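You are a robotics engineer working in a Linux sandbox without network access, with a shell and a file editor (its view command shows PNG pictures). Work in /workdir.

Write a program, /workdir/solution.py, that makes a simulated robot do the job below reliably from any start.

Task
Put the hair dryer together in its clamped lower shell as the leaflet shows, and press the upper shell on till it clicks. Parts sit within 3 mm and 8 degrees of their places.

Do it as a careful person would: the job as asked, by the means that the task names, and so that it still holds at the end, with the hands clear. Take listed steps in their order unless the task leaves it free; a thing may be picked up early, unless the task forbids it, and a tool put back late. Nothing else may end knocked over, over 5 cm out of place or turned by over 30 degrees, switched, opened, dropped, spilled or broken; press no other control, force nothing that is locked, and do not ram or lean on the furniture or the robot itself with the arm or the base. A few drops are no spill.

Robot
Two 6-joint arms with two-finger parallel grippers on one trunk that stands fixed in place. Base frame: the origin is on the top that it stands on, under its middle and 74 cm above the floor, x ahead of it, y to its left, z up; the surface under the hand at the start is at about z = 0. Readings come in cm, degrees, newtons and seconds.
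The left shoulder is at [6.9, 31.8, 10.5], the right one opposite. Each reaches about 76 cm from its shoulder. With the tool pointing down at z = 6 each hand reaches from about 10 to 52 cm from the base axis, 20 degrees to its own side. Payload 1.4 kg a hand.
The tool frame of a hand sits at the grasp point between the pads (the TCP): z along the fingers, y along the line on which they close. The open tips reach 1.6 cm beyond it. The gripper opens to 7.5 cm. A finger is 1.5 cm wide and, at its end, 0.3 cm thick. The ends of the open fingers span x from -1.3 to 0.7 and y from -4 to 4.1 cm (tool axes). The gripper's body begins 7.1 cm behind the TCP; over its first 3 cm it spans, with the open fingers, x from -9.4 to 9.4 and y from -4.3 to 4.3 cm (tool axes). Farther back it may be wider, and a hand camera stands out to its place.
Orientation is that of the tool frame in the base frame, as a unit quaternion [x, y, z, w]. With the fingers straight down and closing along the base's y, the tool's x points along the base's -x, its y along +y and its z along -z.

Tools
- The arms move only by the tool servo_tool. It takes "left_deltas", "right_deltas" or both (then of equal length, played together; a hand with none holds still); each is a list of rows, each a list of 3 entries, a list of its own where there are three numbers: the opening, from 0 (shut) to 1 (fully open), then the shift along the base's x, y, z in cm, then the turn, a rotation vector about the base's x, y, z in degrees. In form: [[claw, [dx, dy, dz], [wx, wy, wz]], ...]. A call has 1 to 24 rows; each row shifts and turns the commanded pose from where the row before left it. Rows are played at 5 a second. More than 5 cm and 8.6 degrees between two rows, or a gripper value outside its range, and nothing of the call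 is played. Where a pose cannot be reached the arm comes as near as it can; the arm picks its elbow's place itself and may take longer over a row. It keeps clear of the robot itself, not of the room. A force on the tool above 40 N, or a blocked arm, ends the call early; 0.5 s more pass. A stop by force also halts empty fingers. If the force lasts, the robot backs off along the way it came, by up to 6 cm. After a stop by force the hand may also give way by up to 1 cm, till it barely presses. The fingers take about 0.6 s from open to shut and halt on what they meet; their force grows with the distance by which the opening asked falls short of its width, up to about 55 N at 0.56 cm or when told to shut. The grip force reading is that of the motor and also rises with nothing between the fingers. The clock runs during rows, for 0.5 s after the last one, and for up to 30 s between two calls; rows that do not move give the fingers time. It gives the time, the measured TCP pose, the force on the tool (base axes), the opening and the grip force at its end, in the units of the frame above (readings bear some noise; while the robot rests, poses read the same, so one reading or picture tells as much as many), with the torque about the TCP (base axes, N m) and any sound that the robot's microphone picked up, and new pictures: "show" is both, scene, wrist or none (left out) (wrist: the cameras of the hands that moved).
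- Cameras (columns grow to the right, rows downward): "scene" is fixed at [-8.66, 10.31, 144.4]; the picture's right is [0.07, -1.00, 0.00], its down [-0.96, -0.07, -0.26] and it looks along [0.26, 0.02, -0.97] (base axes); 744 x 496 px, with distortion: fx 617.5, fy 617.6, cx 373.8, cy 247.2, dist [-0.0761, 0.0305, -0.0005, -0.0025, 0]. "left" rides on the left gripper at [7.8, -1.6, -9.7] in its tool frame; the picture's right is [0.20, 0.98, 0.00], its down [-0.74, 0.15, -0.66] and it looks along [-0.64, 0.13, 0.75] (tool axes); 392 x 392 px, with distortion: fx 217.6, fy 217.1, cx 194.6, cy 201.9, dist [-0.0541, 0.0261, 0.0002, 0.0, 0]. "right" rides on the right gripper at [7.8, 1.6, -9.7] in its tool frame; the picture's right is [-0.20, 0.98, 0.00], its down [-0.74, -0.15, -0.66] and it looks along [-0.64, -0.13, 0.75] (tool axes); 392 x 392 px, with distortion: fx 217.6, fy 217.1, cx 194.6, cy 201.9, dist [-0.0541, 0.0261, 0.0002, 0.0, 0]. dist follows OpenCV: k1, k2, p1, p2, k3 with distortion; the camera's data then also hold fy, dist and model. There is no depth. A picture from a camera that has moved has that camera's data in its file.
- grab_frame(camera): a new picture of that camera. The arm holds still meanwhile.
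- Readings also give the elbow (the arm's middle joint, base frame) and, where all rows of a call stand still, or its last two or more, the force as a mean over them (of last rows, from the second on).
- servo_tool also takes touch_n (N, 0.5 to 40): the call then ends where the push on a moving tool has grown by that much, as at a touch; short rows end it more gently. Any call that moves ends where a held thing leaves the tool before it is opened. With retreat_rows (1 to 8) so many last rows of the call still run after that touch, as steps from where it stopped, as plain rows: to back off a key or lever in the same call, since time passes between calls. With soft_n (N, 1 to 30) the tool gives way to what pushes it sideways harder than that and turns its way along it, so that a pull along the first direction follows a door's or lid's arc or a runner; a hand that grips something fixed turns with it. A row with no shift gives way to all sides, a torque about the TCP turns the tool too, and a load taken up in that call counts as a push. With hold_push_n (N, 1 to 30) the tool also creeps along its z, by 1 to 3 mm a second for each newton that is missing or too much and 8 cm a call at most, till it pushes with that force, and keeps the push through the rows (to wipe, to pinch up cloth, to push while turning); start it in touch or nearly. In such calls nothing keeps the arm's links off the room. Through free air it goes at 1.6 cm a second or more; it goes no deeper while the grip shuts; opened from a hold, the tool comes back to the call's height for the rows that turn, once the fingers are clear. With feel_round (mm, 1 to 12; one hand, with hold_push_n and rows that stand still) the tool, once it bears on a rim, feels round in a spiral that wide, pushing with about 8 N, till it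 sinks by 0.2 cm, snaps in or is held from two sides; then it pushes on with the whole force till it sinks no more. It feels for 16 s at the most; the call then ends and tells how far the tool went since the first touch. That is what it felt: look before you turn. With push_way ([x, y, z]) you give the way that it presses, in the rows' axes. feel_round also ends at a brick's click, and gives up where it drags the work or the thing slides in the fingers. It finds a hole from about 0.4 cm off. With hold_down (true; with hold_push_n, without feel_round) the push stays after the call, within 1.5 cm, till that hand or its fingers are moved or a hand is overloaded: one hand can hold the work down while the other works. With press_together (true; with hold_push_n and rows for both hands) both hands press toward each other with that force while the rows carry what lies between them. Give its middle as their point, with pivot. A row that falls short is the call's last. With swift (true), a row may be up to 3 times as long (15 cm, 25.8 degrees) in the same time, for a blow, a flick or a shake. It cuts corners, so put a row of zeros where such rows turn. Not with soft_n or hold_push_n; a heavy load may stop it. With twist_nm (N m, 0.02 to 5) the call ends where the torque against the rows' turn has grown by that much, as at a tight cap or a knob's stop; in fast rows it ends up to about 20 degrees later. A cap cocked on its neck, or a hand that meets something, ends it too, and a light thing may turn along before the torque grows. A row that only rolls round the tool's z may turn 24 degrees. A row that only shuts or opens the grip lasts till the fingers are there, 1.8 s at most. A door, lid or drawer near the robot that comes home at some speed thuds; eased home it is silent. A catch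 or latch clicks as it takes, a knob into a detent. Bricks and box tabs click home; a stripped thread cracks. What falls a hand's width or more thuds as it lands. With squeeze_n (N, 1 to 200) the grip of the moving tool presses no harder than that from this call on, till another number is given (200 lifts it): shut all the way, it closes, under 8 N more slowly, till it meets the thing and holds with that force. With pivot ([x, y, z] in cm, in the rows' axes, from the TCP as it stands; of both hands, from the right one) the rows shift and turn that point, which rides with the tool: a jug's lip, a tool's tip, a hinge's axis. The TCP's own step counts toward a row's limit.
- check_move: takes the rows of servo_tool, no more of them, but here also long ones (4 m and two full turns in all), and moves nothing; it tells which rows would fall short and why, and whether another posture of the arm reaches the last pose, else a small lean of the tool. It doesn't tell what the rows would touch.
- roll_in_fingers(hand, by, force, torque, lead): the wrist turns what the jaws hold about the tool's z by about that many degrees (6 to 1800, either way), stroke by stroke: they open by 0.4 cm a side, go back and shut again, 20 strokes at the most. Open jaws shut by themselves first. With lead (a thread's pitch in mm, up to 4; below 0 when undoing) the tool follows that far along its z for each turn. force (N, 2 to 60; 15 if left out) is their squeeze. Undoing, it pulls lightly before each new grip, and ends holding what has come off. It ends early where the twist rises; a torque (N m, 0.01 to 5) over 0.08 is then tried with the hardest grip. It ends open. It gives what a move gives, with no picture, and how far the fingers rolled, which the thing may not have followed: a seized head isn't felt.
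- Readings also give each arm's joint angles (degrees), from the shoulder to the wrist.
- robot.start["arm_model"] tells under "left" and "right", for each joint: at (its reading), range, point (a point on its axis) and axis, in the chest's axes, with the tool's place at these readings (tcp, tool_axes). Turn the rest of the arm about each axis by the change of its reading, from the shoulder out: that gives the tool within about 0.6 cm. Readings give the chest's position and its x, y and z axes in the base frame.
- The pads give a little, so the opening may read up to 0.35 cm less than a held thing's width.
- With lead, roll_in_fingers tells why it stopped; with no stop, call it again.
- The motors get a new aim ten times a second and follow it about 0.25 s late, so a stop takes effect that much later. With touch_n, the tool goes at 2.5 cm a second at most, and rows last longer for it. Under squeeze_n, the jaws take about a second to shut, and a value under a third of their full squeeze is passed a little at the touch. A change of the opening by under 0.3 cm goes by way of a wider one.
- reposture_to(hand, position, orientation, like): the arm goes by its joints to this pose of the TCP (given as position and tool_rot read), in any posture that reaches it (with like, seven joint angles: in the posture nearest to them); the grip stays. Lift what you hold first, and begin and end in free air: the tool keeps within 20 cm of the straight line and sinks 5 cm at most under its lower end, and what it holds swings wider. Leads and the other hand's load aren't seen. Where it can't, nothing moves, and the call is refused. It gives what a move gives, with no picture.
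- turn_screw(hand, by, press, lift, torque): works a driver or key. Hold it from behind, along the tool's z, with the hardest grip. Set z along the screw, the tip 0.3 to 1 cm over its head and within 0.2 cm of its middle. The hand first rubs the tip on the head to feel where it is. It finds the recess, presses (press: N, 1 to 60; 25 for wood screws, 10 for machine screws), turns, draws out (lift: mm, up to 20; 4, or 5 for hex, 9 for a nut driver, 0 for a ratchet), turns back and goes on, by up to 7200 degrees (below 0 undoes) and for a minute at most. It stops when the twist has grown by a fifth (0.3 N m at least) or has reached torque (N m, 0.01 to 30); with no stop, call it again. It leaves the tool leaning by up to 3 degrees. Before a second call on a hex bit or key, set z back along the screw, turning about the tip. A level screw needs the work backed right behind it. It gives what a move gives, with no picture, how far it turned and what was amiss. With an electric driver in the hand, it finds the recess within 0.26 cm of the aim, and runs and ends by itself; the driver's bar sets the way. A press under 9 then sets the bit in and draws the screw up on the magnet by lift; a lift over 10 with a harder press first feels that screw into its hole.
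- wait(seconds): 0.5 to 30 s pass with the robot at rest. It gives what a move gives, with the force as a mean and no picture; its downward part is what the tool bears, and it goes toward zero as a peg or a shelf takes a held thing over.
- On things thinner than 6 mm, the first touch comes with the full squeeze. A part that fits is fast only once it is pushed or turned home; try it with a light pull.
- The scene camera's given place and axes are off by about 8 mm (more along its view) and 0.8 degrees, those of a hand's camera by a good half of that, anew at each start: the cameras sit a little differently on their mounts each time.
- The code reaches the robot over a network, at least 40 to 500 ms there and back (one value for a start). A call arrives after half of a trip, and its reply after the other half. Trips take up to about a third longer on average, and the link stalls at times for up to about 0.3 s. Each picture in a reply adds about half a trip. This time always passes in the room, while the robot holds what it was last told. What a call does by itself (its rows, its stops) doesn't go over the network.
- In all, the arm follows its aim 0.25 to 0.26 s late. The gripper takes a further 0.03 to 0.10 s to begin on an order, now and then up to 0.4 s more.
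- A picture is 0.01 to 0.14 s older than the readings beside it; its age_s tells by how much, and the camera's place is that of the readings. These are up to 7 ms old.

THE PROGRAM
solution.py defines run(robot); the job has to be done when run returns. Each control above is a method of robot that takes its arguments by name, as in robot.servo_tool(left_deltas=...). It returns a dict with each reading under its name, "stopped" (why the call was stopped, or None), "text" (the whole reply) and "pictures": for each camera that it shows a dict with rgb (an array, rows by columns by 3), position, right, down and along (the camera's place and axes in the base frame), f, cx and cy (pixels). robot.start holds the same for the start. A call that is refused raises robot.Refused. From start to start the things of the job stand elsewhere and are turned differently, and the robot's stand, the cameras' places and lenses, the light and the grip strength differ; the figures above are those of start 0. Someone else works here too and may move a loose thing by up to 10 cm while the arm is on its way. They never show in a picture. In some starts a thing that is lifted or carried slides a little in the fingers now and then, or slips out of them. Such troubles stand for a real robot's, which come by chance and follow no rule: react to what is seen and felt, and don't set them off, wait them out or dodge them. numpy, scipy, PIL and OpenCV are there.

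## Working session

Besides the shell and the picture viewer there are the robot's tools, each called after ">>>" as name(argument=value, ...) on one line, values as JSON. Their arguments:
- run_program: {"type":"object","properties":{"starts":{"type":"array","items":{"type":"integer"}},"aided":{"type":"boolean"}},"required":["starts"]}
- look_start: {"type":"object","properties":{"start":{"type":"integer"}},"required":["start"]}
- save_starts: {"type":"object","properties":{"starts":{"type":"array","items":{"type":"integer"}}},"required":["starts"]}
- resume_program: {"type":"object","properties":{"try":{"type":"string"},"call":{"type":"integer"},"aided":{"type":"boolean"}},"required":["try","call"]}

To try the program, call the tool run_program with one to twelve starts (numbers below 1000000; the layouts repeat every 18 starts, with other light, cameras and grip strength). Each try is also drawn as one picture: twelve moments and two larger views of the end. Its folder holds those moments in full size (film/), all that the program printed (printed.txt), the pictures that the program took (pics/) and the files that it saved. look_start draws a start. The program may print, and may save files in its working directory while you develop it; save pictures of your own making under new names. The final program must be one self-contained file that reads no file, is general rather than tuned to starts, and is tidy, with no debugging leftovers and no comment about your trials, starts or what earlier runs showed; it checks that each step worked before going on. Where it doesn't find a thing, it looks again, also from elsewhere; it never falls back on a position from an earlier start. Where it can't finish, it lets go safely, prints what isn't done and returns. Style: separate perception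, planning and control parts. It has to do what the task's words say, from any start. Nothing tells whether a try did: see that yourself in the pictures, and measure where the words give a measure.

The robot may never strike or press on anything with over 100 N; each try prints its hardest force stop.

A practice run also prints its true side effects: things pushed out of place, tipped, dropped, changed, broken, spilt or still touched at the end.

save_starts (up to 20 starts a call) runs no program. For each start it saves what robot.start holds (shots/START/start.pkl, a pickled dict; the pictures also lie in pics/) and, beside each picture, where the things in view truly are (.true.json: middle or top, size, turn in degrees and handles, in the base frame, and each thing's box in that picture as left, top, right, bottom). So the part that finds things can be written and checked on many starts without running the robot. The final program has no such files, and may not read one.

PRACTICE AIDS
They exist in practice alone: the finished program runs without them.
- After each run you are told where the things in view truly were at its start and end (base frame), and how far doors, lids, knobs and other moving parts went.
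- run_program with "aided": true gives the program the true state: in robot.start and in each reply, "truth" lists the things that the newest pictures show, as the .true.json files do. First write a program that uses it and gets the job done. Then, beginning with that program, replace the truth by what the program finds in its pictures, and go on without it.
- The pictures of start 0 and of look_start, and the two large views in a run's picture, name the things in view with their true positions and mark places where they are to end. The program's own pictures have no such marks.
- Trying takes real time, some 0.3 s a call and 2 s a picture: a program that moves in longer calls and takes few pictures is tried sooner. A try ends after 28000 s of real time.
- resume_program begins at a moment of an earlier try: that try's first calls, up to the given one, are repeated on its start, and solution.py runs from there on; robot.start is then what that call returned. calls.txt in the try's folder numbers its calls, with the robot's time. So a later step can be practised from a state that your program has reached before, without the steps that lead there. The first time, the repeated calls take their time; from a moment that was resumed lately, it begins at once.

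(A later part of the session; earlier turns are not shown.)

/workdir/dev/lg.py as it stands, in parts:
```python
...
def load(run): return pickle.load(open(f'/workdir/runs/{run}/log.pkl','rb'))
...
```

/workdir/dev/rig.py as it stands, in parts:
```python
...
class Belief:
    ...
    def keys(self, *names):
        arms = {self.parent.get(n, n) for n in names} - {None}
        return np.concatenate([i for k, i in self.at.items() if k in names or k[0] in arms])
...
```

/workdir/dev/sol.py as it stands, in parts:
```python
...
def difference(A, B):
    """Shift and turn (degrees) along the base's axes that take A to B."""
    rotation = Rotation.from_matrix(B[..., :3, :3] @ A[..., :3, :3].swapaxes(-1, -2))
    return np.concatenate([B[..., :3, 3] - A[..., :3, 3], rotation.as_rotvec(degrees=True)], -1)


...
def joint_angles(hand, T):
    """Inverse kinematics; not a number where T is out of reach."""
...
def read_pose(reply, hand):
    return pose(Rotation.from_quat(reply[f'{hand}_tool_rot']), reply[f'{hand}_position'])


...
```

View /workdir/tmp/a.png

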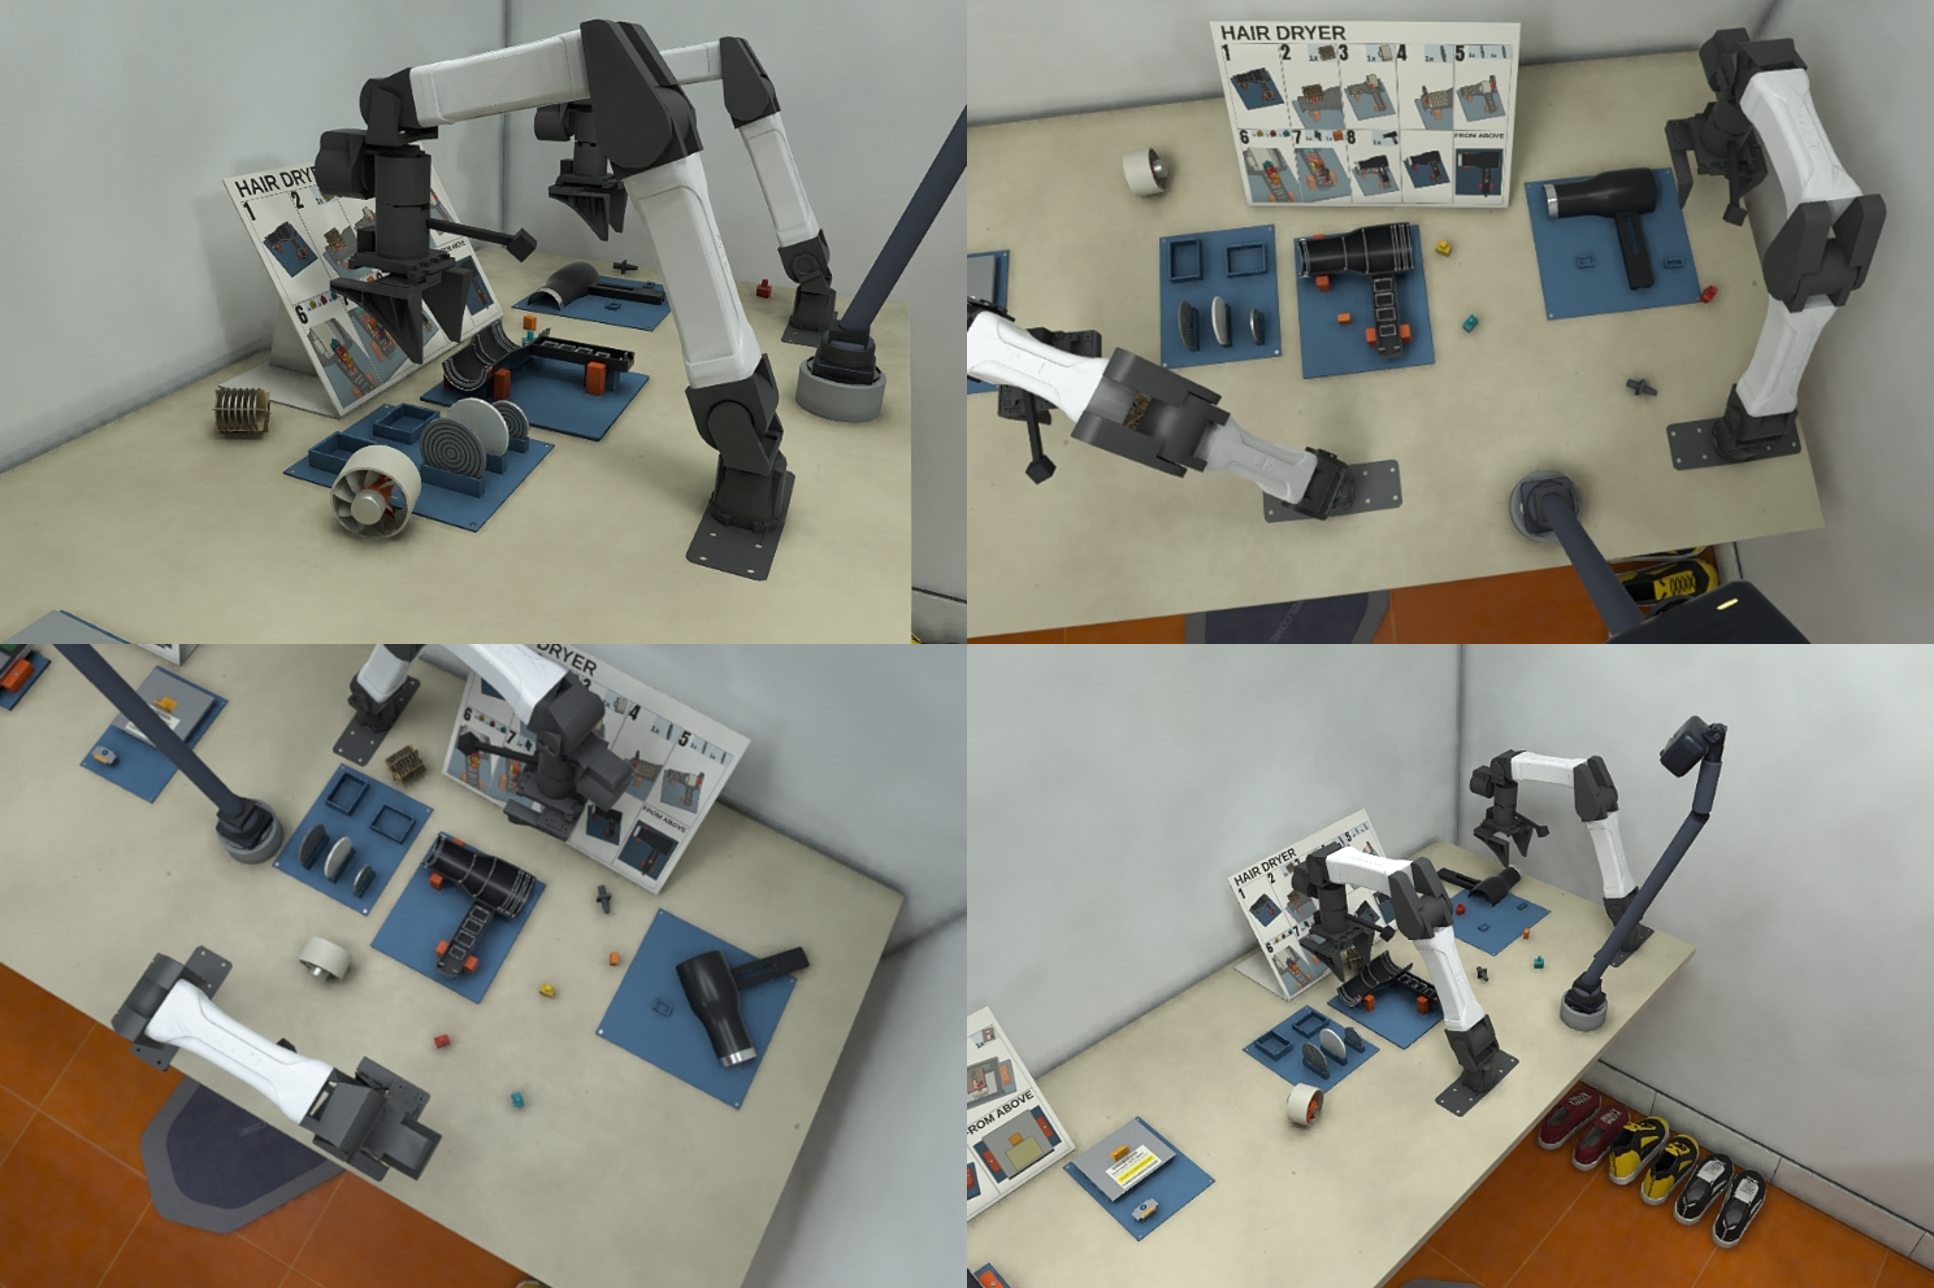

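View /workdir/tmp/b.png

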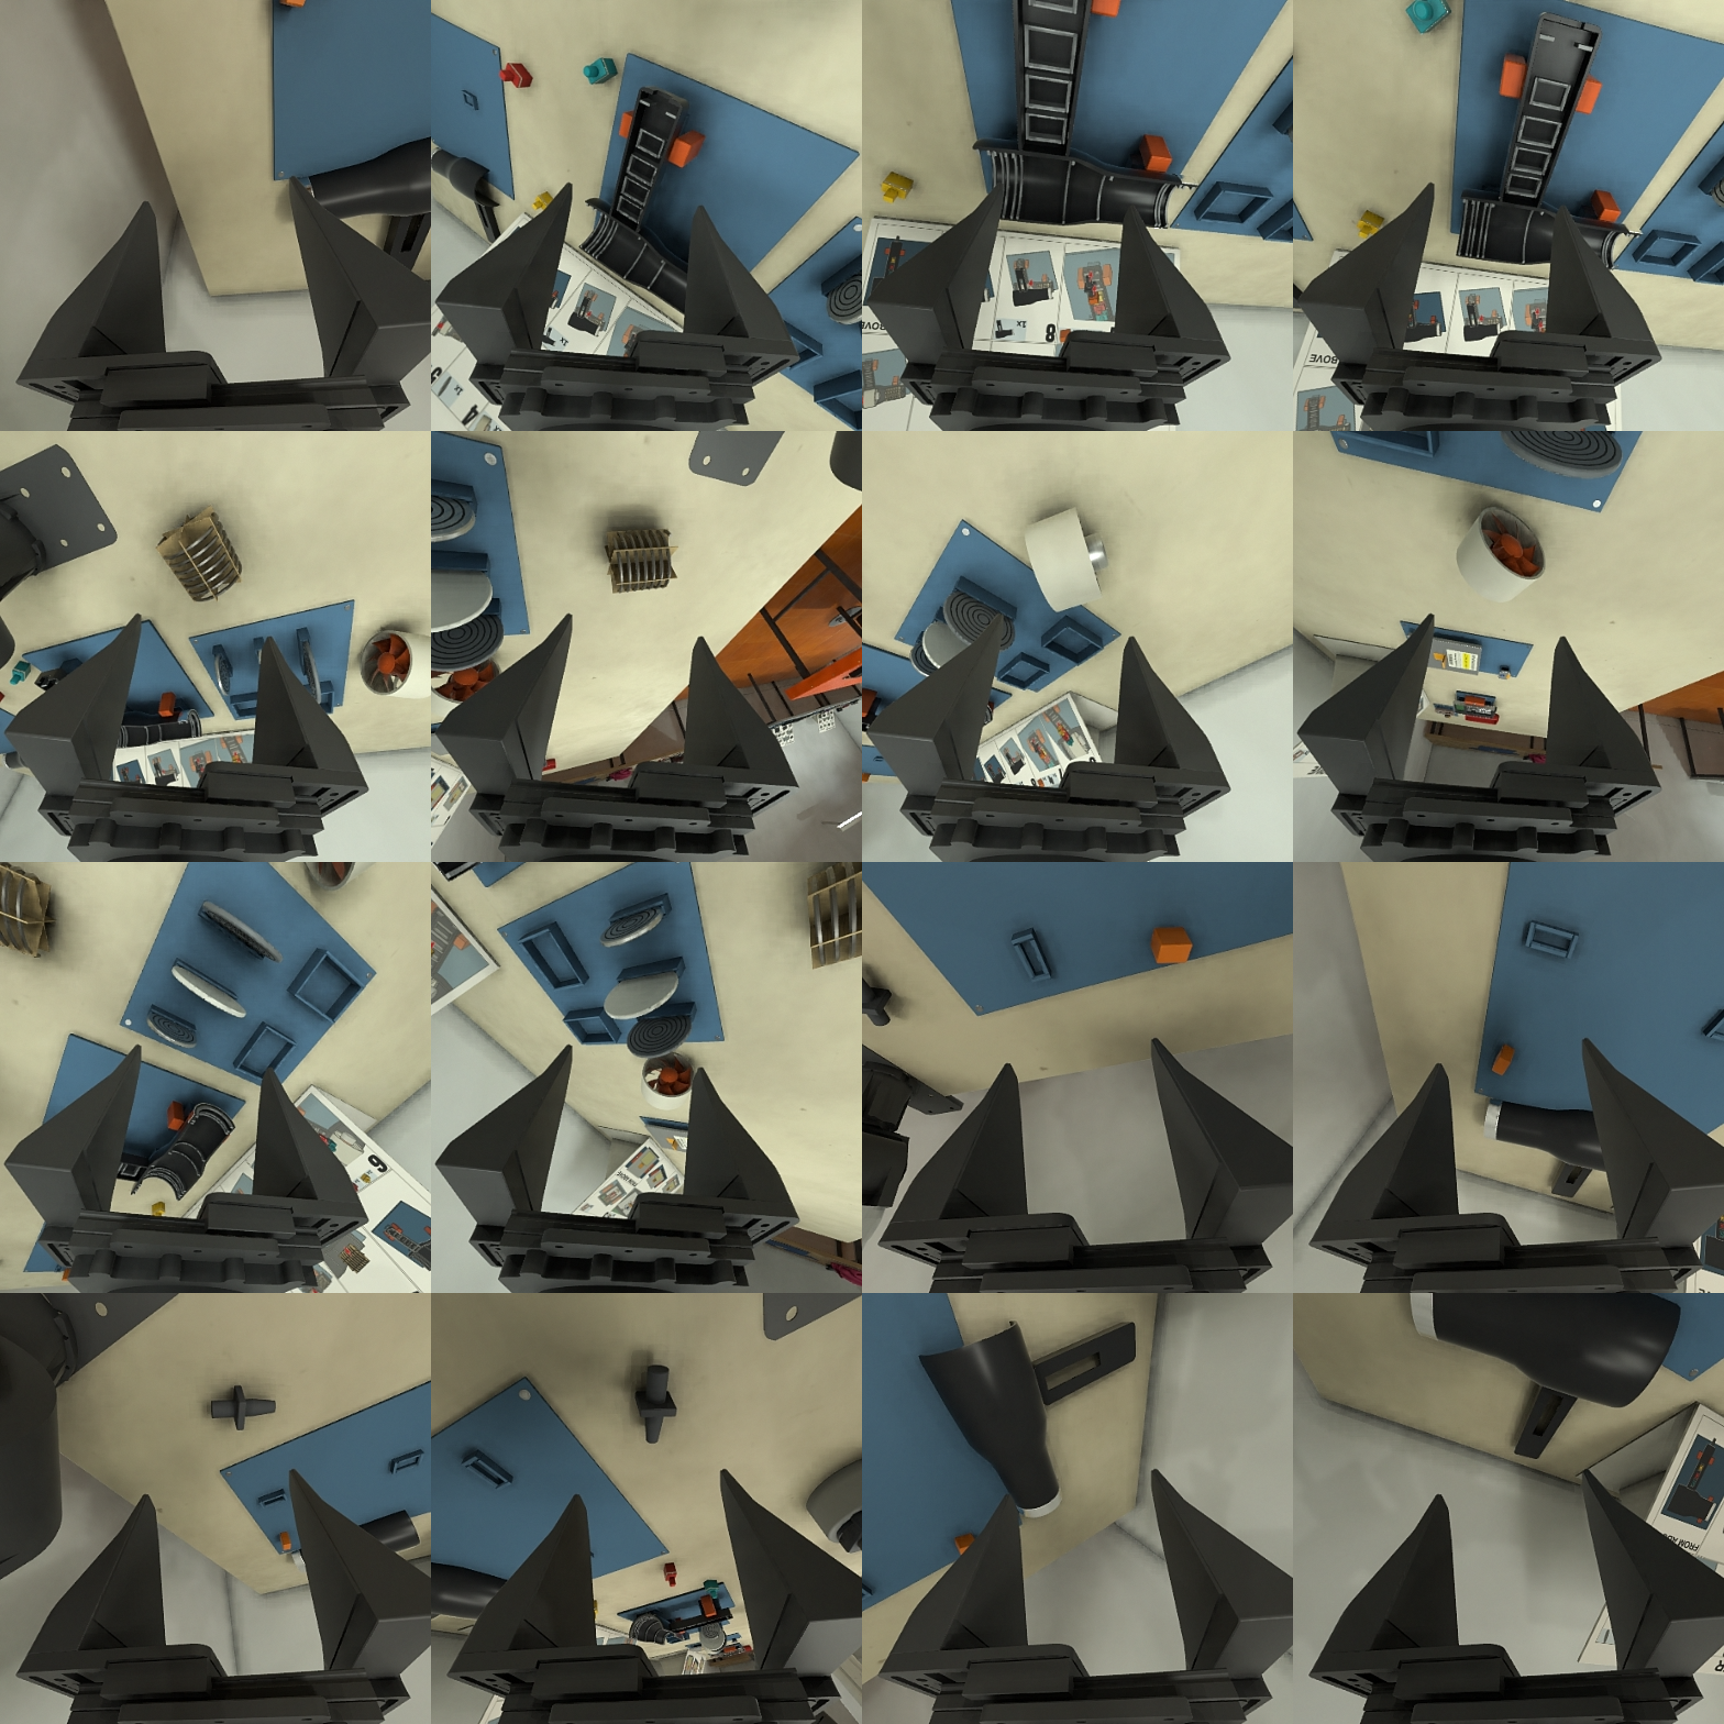

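```bash
cd /workdir && cat > tmp/j2.py <<'E'
import sys,pickle; sys.path.insert(0,'dev')
from sol import *
np.set_printoptions(precision=2, suppress=True, linewidth=200)
for run in ('007_start4','007_start23'):
    L=pickle.load(open(f'runs/{run}/log.pkl','rb'))
    Q=lambda r:(joint_angles('left',r['cmd']['left']),joint_angles('left',read_pose(r,'left')))
    for j in (0,1,3):
        R=[Q(r) for r in L[1:] if r['tag']==f'stair{j}']; c0=R[0][0][j]
        print(run,j,'cmd',np.array([c[j]-c0 for c,m in R]));print(run,j,'mea',np.array([m[j]-c0 for c,m in R]))
    for tag in ('approach2','approach6','dither'):
        E=np.array([Q(r)[1]-Q(r)[0] for r in L[1:] if r['tag']==tag]); print(tag,'mean',E.mean(0),'sd',E.std(0),'abs',abs(E).mean(0))
        E=np.array([difference(r['cmd']['left'],read_pose(r,'left')) for r in L[1:] if r['tag']==tag]); print('   cart mean',E.mean(0),'sd',E.std(0))
print(L[-1]['text']); print(L[-1].keys())
E
python tmp/j2.py; cat runs/007_start4/calls.txt | tail -3; ls -la --time-style=full-iso runs/007_start4 runs/007_start23 | head -30
```

```text
007_start4 0 cmd [ 0.    0.08  0.16  0.24  0.32  0.4   0.48  0.56  0.64  0.72  0.64  0.56  0.48  0.4   0.32  0.24  0.16  0.08  0.   -0.08 -0.16 -0.24 -0.32 -0.4  -0.48 -0.56 -0.64 -0.72 -0.64 -0.56 -0.48 -0.4  -0.32
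 -0.24 -0.16 -0.08]
007_start4 0 mea [-0.25 -0.16 -0.02  0.1   0.11  0.51  0.51  0.51  0.65  0.7   0.68  0.67  0.51  0.51  0.45  0.42  0.41  0.23  0.25  0.23  0.1   0.06  0.   -0.03 -0.22 -0.22 -0.31 -0.61 -0.63 -0.51 -0.45 -0.47 -0.38
 -0.4  -0.32 -0.31]
007_start4 1 cmd [ 0.    0.13  0.26  0.39  0.52  0.65  0.78  0.91  1.04  1.17  1.04  0.91  0.78  0.65  0.52  0.39  0.26  0.13  0.   -0.13 -0.26 -0.39 -0.52 -0.65 -0.78 -0.91 -1.04 -1.17 -1.04 -0.91 -0.78 -0.65 -0.52
 -0.39 -0.26 -0.13]
007_start4 1 mea [-0.04 -0.06 -0.03 -0.01  0.16  0.27  0.27  0.27  0.27  0.2   0.2   0.28  0.28  0.2   0.18  0.19  0.19  0.24  0.31  0.23  0.29 -0.02  0.07  0.03  0.   -0.04 -0.13 -0.38 -0.38 -0.42 -0.44 -0.35 -0.35
 -0.33 -0.38 -0.28]
007_start4 3 cmd [ 0.    0.08  0.16  0.24  0.32  0.4   0.48  0.56  0.64  0.72  0.64  0.56  0.48  0.4   0.32  0.24  0.16  0.08  0.   -0.08 -0.16 -0.24 -0.32 -0.4  -0.48 -0.56 -0.64 -0.72 -0.64 -0.56 -0.48 -0.4  -0.32
 -0.24 -0.16 -0.08]
007_start4 3 mea [-0.45  0.14  0.06  0.08  0.06  0.08  0.08  0.08  0.39  0.39  0.39  0.39  0.28  0.36  0.36  0.37  0.11  0.11  0.08  0.08  0.11  0.09  0.09 -0.05 -0.12 -0.16 -0.32 -0.32 -0.32 -0.31 -0.29 -0.29 -0.27
 -0.27 -0.27 -0.27]
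approach2 mean [-0.29  0.12 -0.09  0.1   0.14  0.41] sd [0.26 0.69 0.44 0.39 0.36 0.37] abs [0.32 0.68 0.38 0.33 0.34 0.48]
   cart mean [-0.05 -0.13 -0.02  0.14  0.08  0.12] sd [0.2  0.21 0.42 0.54 0.85 0.31]
approach6 mean [-0.16 -0.12  0.01  0.18 -0.05  0.07] sd [0.17 0.63 0.4  0.35 0.36 0.41] abs [0.2  0.62 0.33 0.34 0.31 0.37]
   cart mean [-0.12 -0.07  0.06 -0.03  0.08 -0.1 ] sd [0.11 0.16 0.33 0.46 0.59 0.43]
dither mean [-0.09 -0.12  0.01  0.09  0.    0.07] sd [0.12 0.16 0.21 0.13 0.13 0.11] abs [0.12 0.17 0.17 0.14 0.1  0.11]
   cart mean [-0.06 -0.03  0.06 -0.01 -0.02 -0.02] sd [0.06 0.06 0.09 0.16 0.14 0.1 ]
007_start23 0 cmd [ 0.    0.08  0.16  0.24  0.32  0.4   0.48  0.56  0.64  0.72  0.64  0.56  0.48  0.4   0.32  0.24  0.16  0.08  0.   -0.08 -0.16 -0.24 -0.32 -0.4  -0.48 -0.56 -0.64 -0.72 -0.64 -0.56 -0.48 -0.4  -0.32
 -0.24 -0.16 -0.08]
007_start23 0 mea [ 0.18  0.26  0.24  0.35  0.33  0.38  0.44  0.44  0.46  0.53  0.53  0.49  0.49  0.39  0.39  0.34  0.21  0.2   0.19  0.02  0.02 -0.1  -0.21 -0.31 -0.54 -0.54 -0.61 -0.62 -0.62 -0.6  -0.55 -0.55 -0.47
 -0.47 -0.45 -0.29]
007_start23 1 cmd [ 0.    0.13  0.26  0.39  0.52  0.65  0.78  0.91  1.04  1.17  1.04  0.91  0.78  0.65  0.52  0.39  0.26  0.13  0.   -0.13 -0.26 -0.39 -0.52 -0.65 -0.78 -0.91 -1.04 -1.17 -1.04 -0.91 -0.78 -0.65 -0.52
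 -0.39 -0.26 -0.13]
007_start23 1 mea [ 0.25  0.33  0.24  0.34  0.37  0.34  0.49  0.49  0.48  0.53  0.63  0.58  0.57  0.55  0.6   0.6   0.53  0.53  0.63  0.63  0.43  0.38  0.35 -0.    0.07  0.07 -0.53 -0.73 -0.67 -0.67 -0.68 -0.64 -0.64
 -0.66 -0.63 -0.39]
007_start23 3 cmd [ 0.    0.08  0.16  0.24  0.32  0.4   0.48  0.56  0.64  0.72  0.64  0.56  0.48  0.4   0.32  0.24  0.16  0.08  0.   -0.08 -0.16 -0.24 -0.32 -0.4  -0.48 -0.56 -0.64 -0.72 -0.64 -0.56 -0.48 -0.4  -0.32
 -0.24 -0.16 -0.08]
007_start23 3 mea [-0.15 -0.18 -0.12 -0.12 -0.12 -0.12  0.45  0.47  0.47  0.47  0.47  0.47  0.45  0.45  0.45  0.46  0.21  0.33  0.21  0.33 -0.16 -0.16 -0.16 -0.16 -0.15 -0.74 -0.74 -0.74 -0.72 -0.73 -0.75 -0.75 -0.75
 -0.75 -0.45 -0.45]
approach2 mean [-0.16  0.2  -0.11  0.06 -0.02  0.22] sd [0.26 0.61 0.43 0.26 0.3  0.3 ] abs [0.27 0.63 0.42 0.23 0.28 0.34]
   cart mean [-0.01 -0.11 -0.04  0.01  0.14  0.06] sd [0.17 0.2  0.4  0.45 0.79 0.38]
approach6 mean [-0.08 -0.02 -0.08  0.21 -0.09 -0.08] sd [0.27 0.56 0.46 0.35 0.23 0.44] abs [0.25 0.52 0.42 0.35 0.23 0.42]
   cart mean [-0.08 -0.04  0.05 -0.04  0.13 -0.17] sd [0.09 0.16 0.35 0.3  0.57 0.48]
dither mean [-0.11  0.09 -0.06  0.15 -0.01  0.05] sd [0.07 0.14 0.16 0.11 0.08 0.14] abs [0.11 0.14 0.12 0.15 0.06 0.13]
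   cart mean [-0.05 -0.05 -0.01  0.05  0.16 -0.06] sd [0.06 0.04 0.04 0.11 0.14 0.11]
t: 340.0
left_position: [32.99, 18.97, 10.22]
left_tool_rot: [0.0, 0.999, -0.002, 0.045]
left_force: [0.8, -0.1, 0.7]
left_torque: [0.05, 0.1, 0.03]
left_opening: 7.48
left_grasp_force: 0.1
left_joint angles: [20.1, 8.8, 0.0, 99.7, 66.6, 91.6, 20.1]
left_elbow: [11.63, 28.09, 36.72]
right_position: [39.84, -29.65, 12.03]
right_tool_rot: [-0.002, 1.0, 0.003, -0.012]
right_force: [-0.4, -0.3, -0.8]
right_torque: [0.01, 0.0, 0.02]
right_opening: 7.49
right_grasp_force: 0.0
right_joint angles: [0.4, 26.2, 0.0, 73.5, 81.7, 89.6, 0.2]
right_elbow: [19.64, -29.97, 34.38]
left joints allow a turn about the tool's z of: [140.0, -100.0]
chest position: [0.02, 0.01, 10.5]
chest axes: [[1.0, 0.0, 0.0], [0.0, 1.0, 0.0], [0.0, 0.0, 1.0]]
dict_keys(['stopped', 'text', 't', 'left_position', 'left_tool_rot', 'left_force', 'left_torque', 'left_opening', 'left_grasp_force', 'left_joint angles', 'left_elbow', 'right_position', 'right_tool_rot', 'right_force', 'right_torque', 'right_opening', 'right_grasp_force', 'right_joint angles', 'right_elbow', "left joints allow a turn about the tool's z of", 'chest position', 'chest axes', 'truth', 'pictures', 'tag', 'cmd'])
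254 350.0 s servo_tool
255 351.6 s servo_tool
256 353.2 s servo_tool
runs/007_start23:
total 9340
drwxr-xr-x 4 agent agent    4096 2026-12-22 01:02:45.587970146 +0000 .
drwxr-xr-x 9 agent agent    4096 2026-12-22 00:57:28.963984365 +0000 ..
-rw-r--r-- 1 agent agent    5674 1970-01-01 00:00:00.000000000 +0000 calls.txt
drwxr-xr-x 2 agent agent    4096 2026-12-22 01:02:45.575970147 +0000 film
-rw-r--r-- 1 agent agent 1000663 1970-01-01 00:00:00.000000000 +0000 film.png
-rw-r--r-- 1 agent agent 8527332 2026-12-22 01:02:31.203970792 +0000 log.pkl
drwxr-xr-x 2 agent agent    4096 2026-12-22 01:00:29.228088190 +0000 pics
-rw-r--r-- 1 agent agent     106 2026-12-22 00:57:33.302986417 +0000 printed.txt
-rw-r--r-- 1 agent agent    1321 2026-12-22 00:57:28.970264463 +0000 solution.py

runs/007_start4:
total 9504
drwxr-xr-x 4 agent agent    4096 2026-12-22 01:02:50.051969946 +0000 .
drwxr-xr-x 9 agent agent    4096 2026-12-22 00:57:28.963984365 +0000 ..
-rw-r--r-- 1 agent agent    5680 1970-01-01 00:00:00.000000000 +0000 calls.txt
drwxr-xr-x 2 agent agent    4096 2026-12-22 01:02:50.035969946 +0000 film
-rw-r--r-- 1 agent agent 1177459 1970-01-01 00:00:00.000000000 +0000 film.png
-rw-r--r-- 1 agent agent 8516163 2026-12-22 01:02:36.323970562 +0000 log.pkl
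drwxr-xr-x 2 agent agent    4096 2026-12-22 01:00:32.467654284 +0000 pics
-rw-r--r-- 1 agent agent     107 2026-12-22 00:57:30.923984277 +0000 printed.txt
-rw-r--r-- 1 agent agent    1321 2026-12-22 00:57:26.622094749 +0000 solution.py
```

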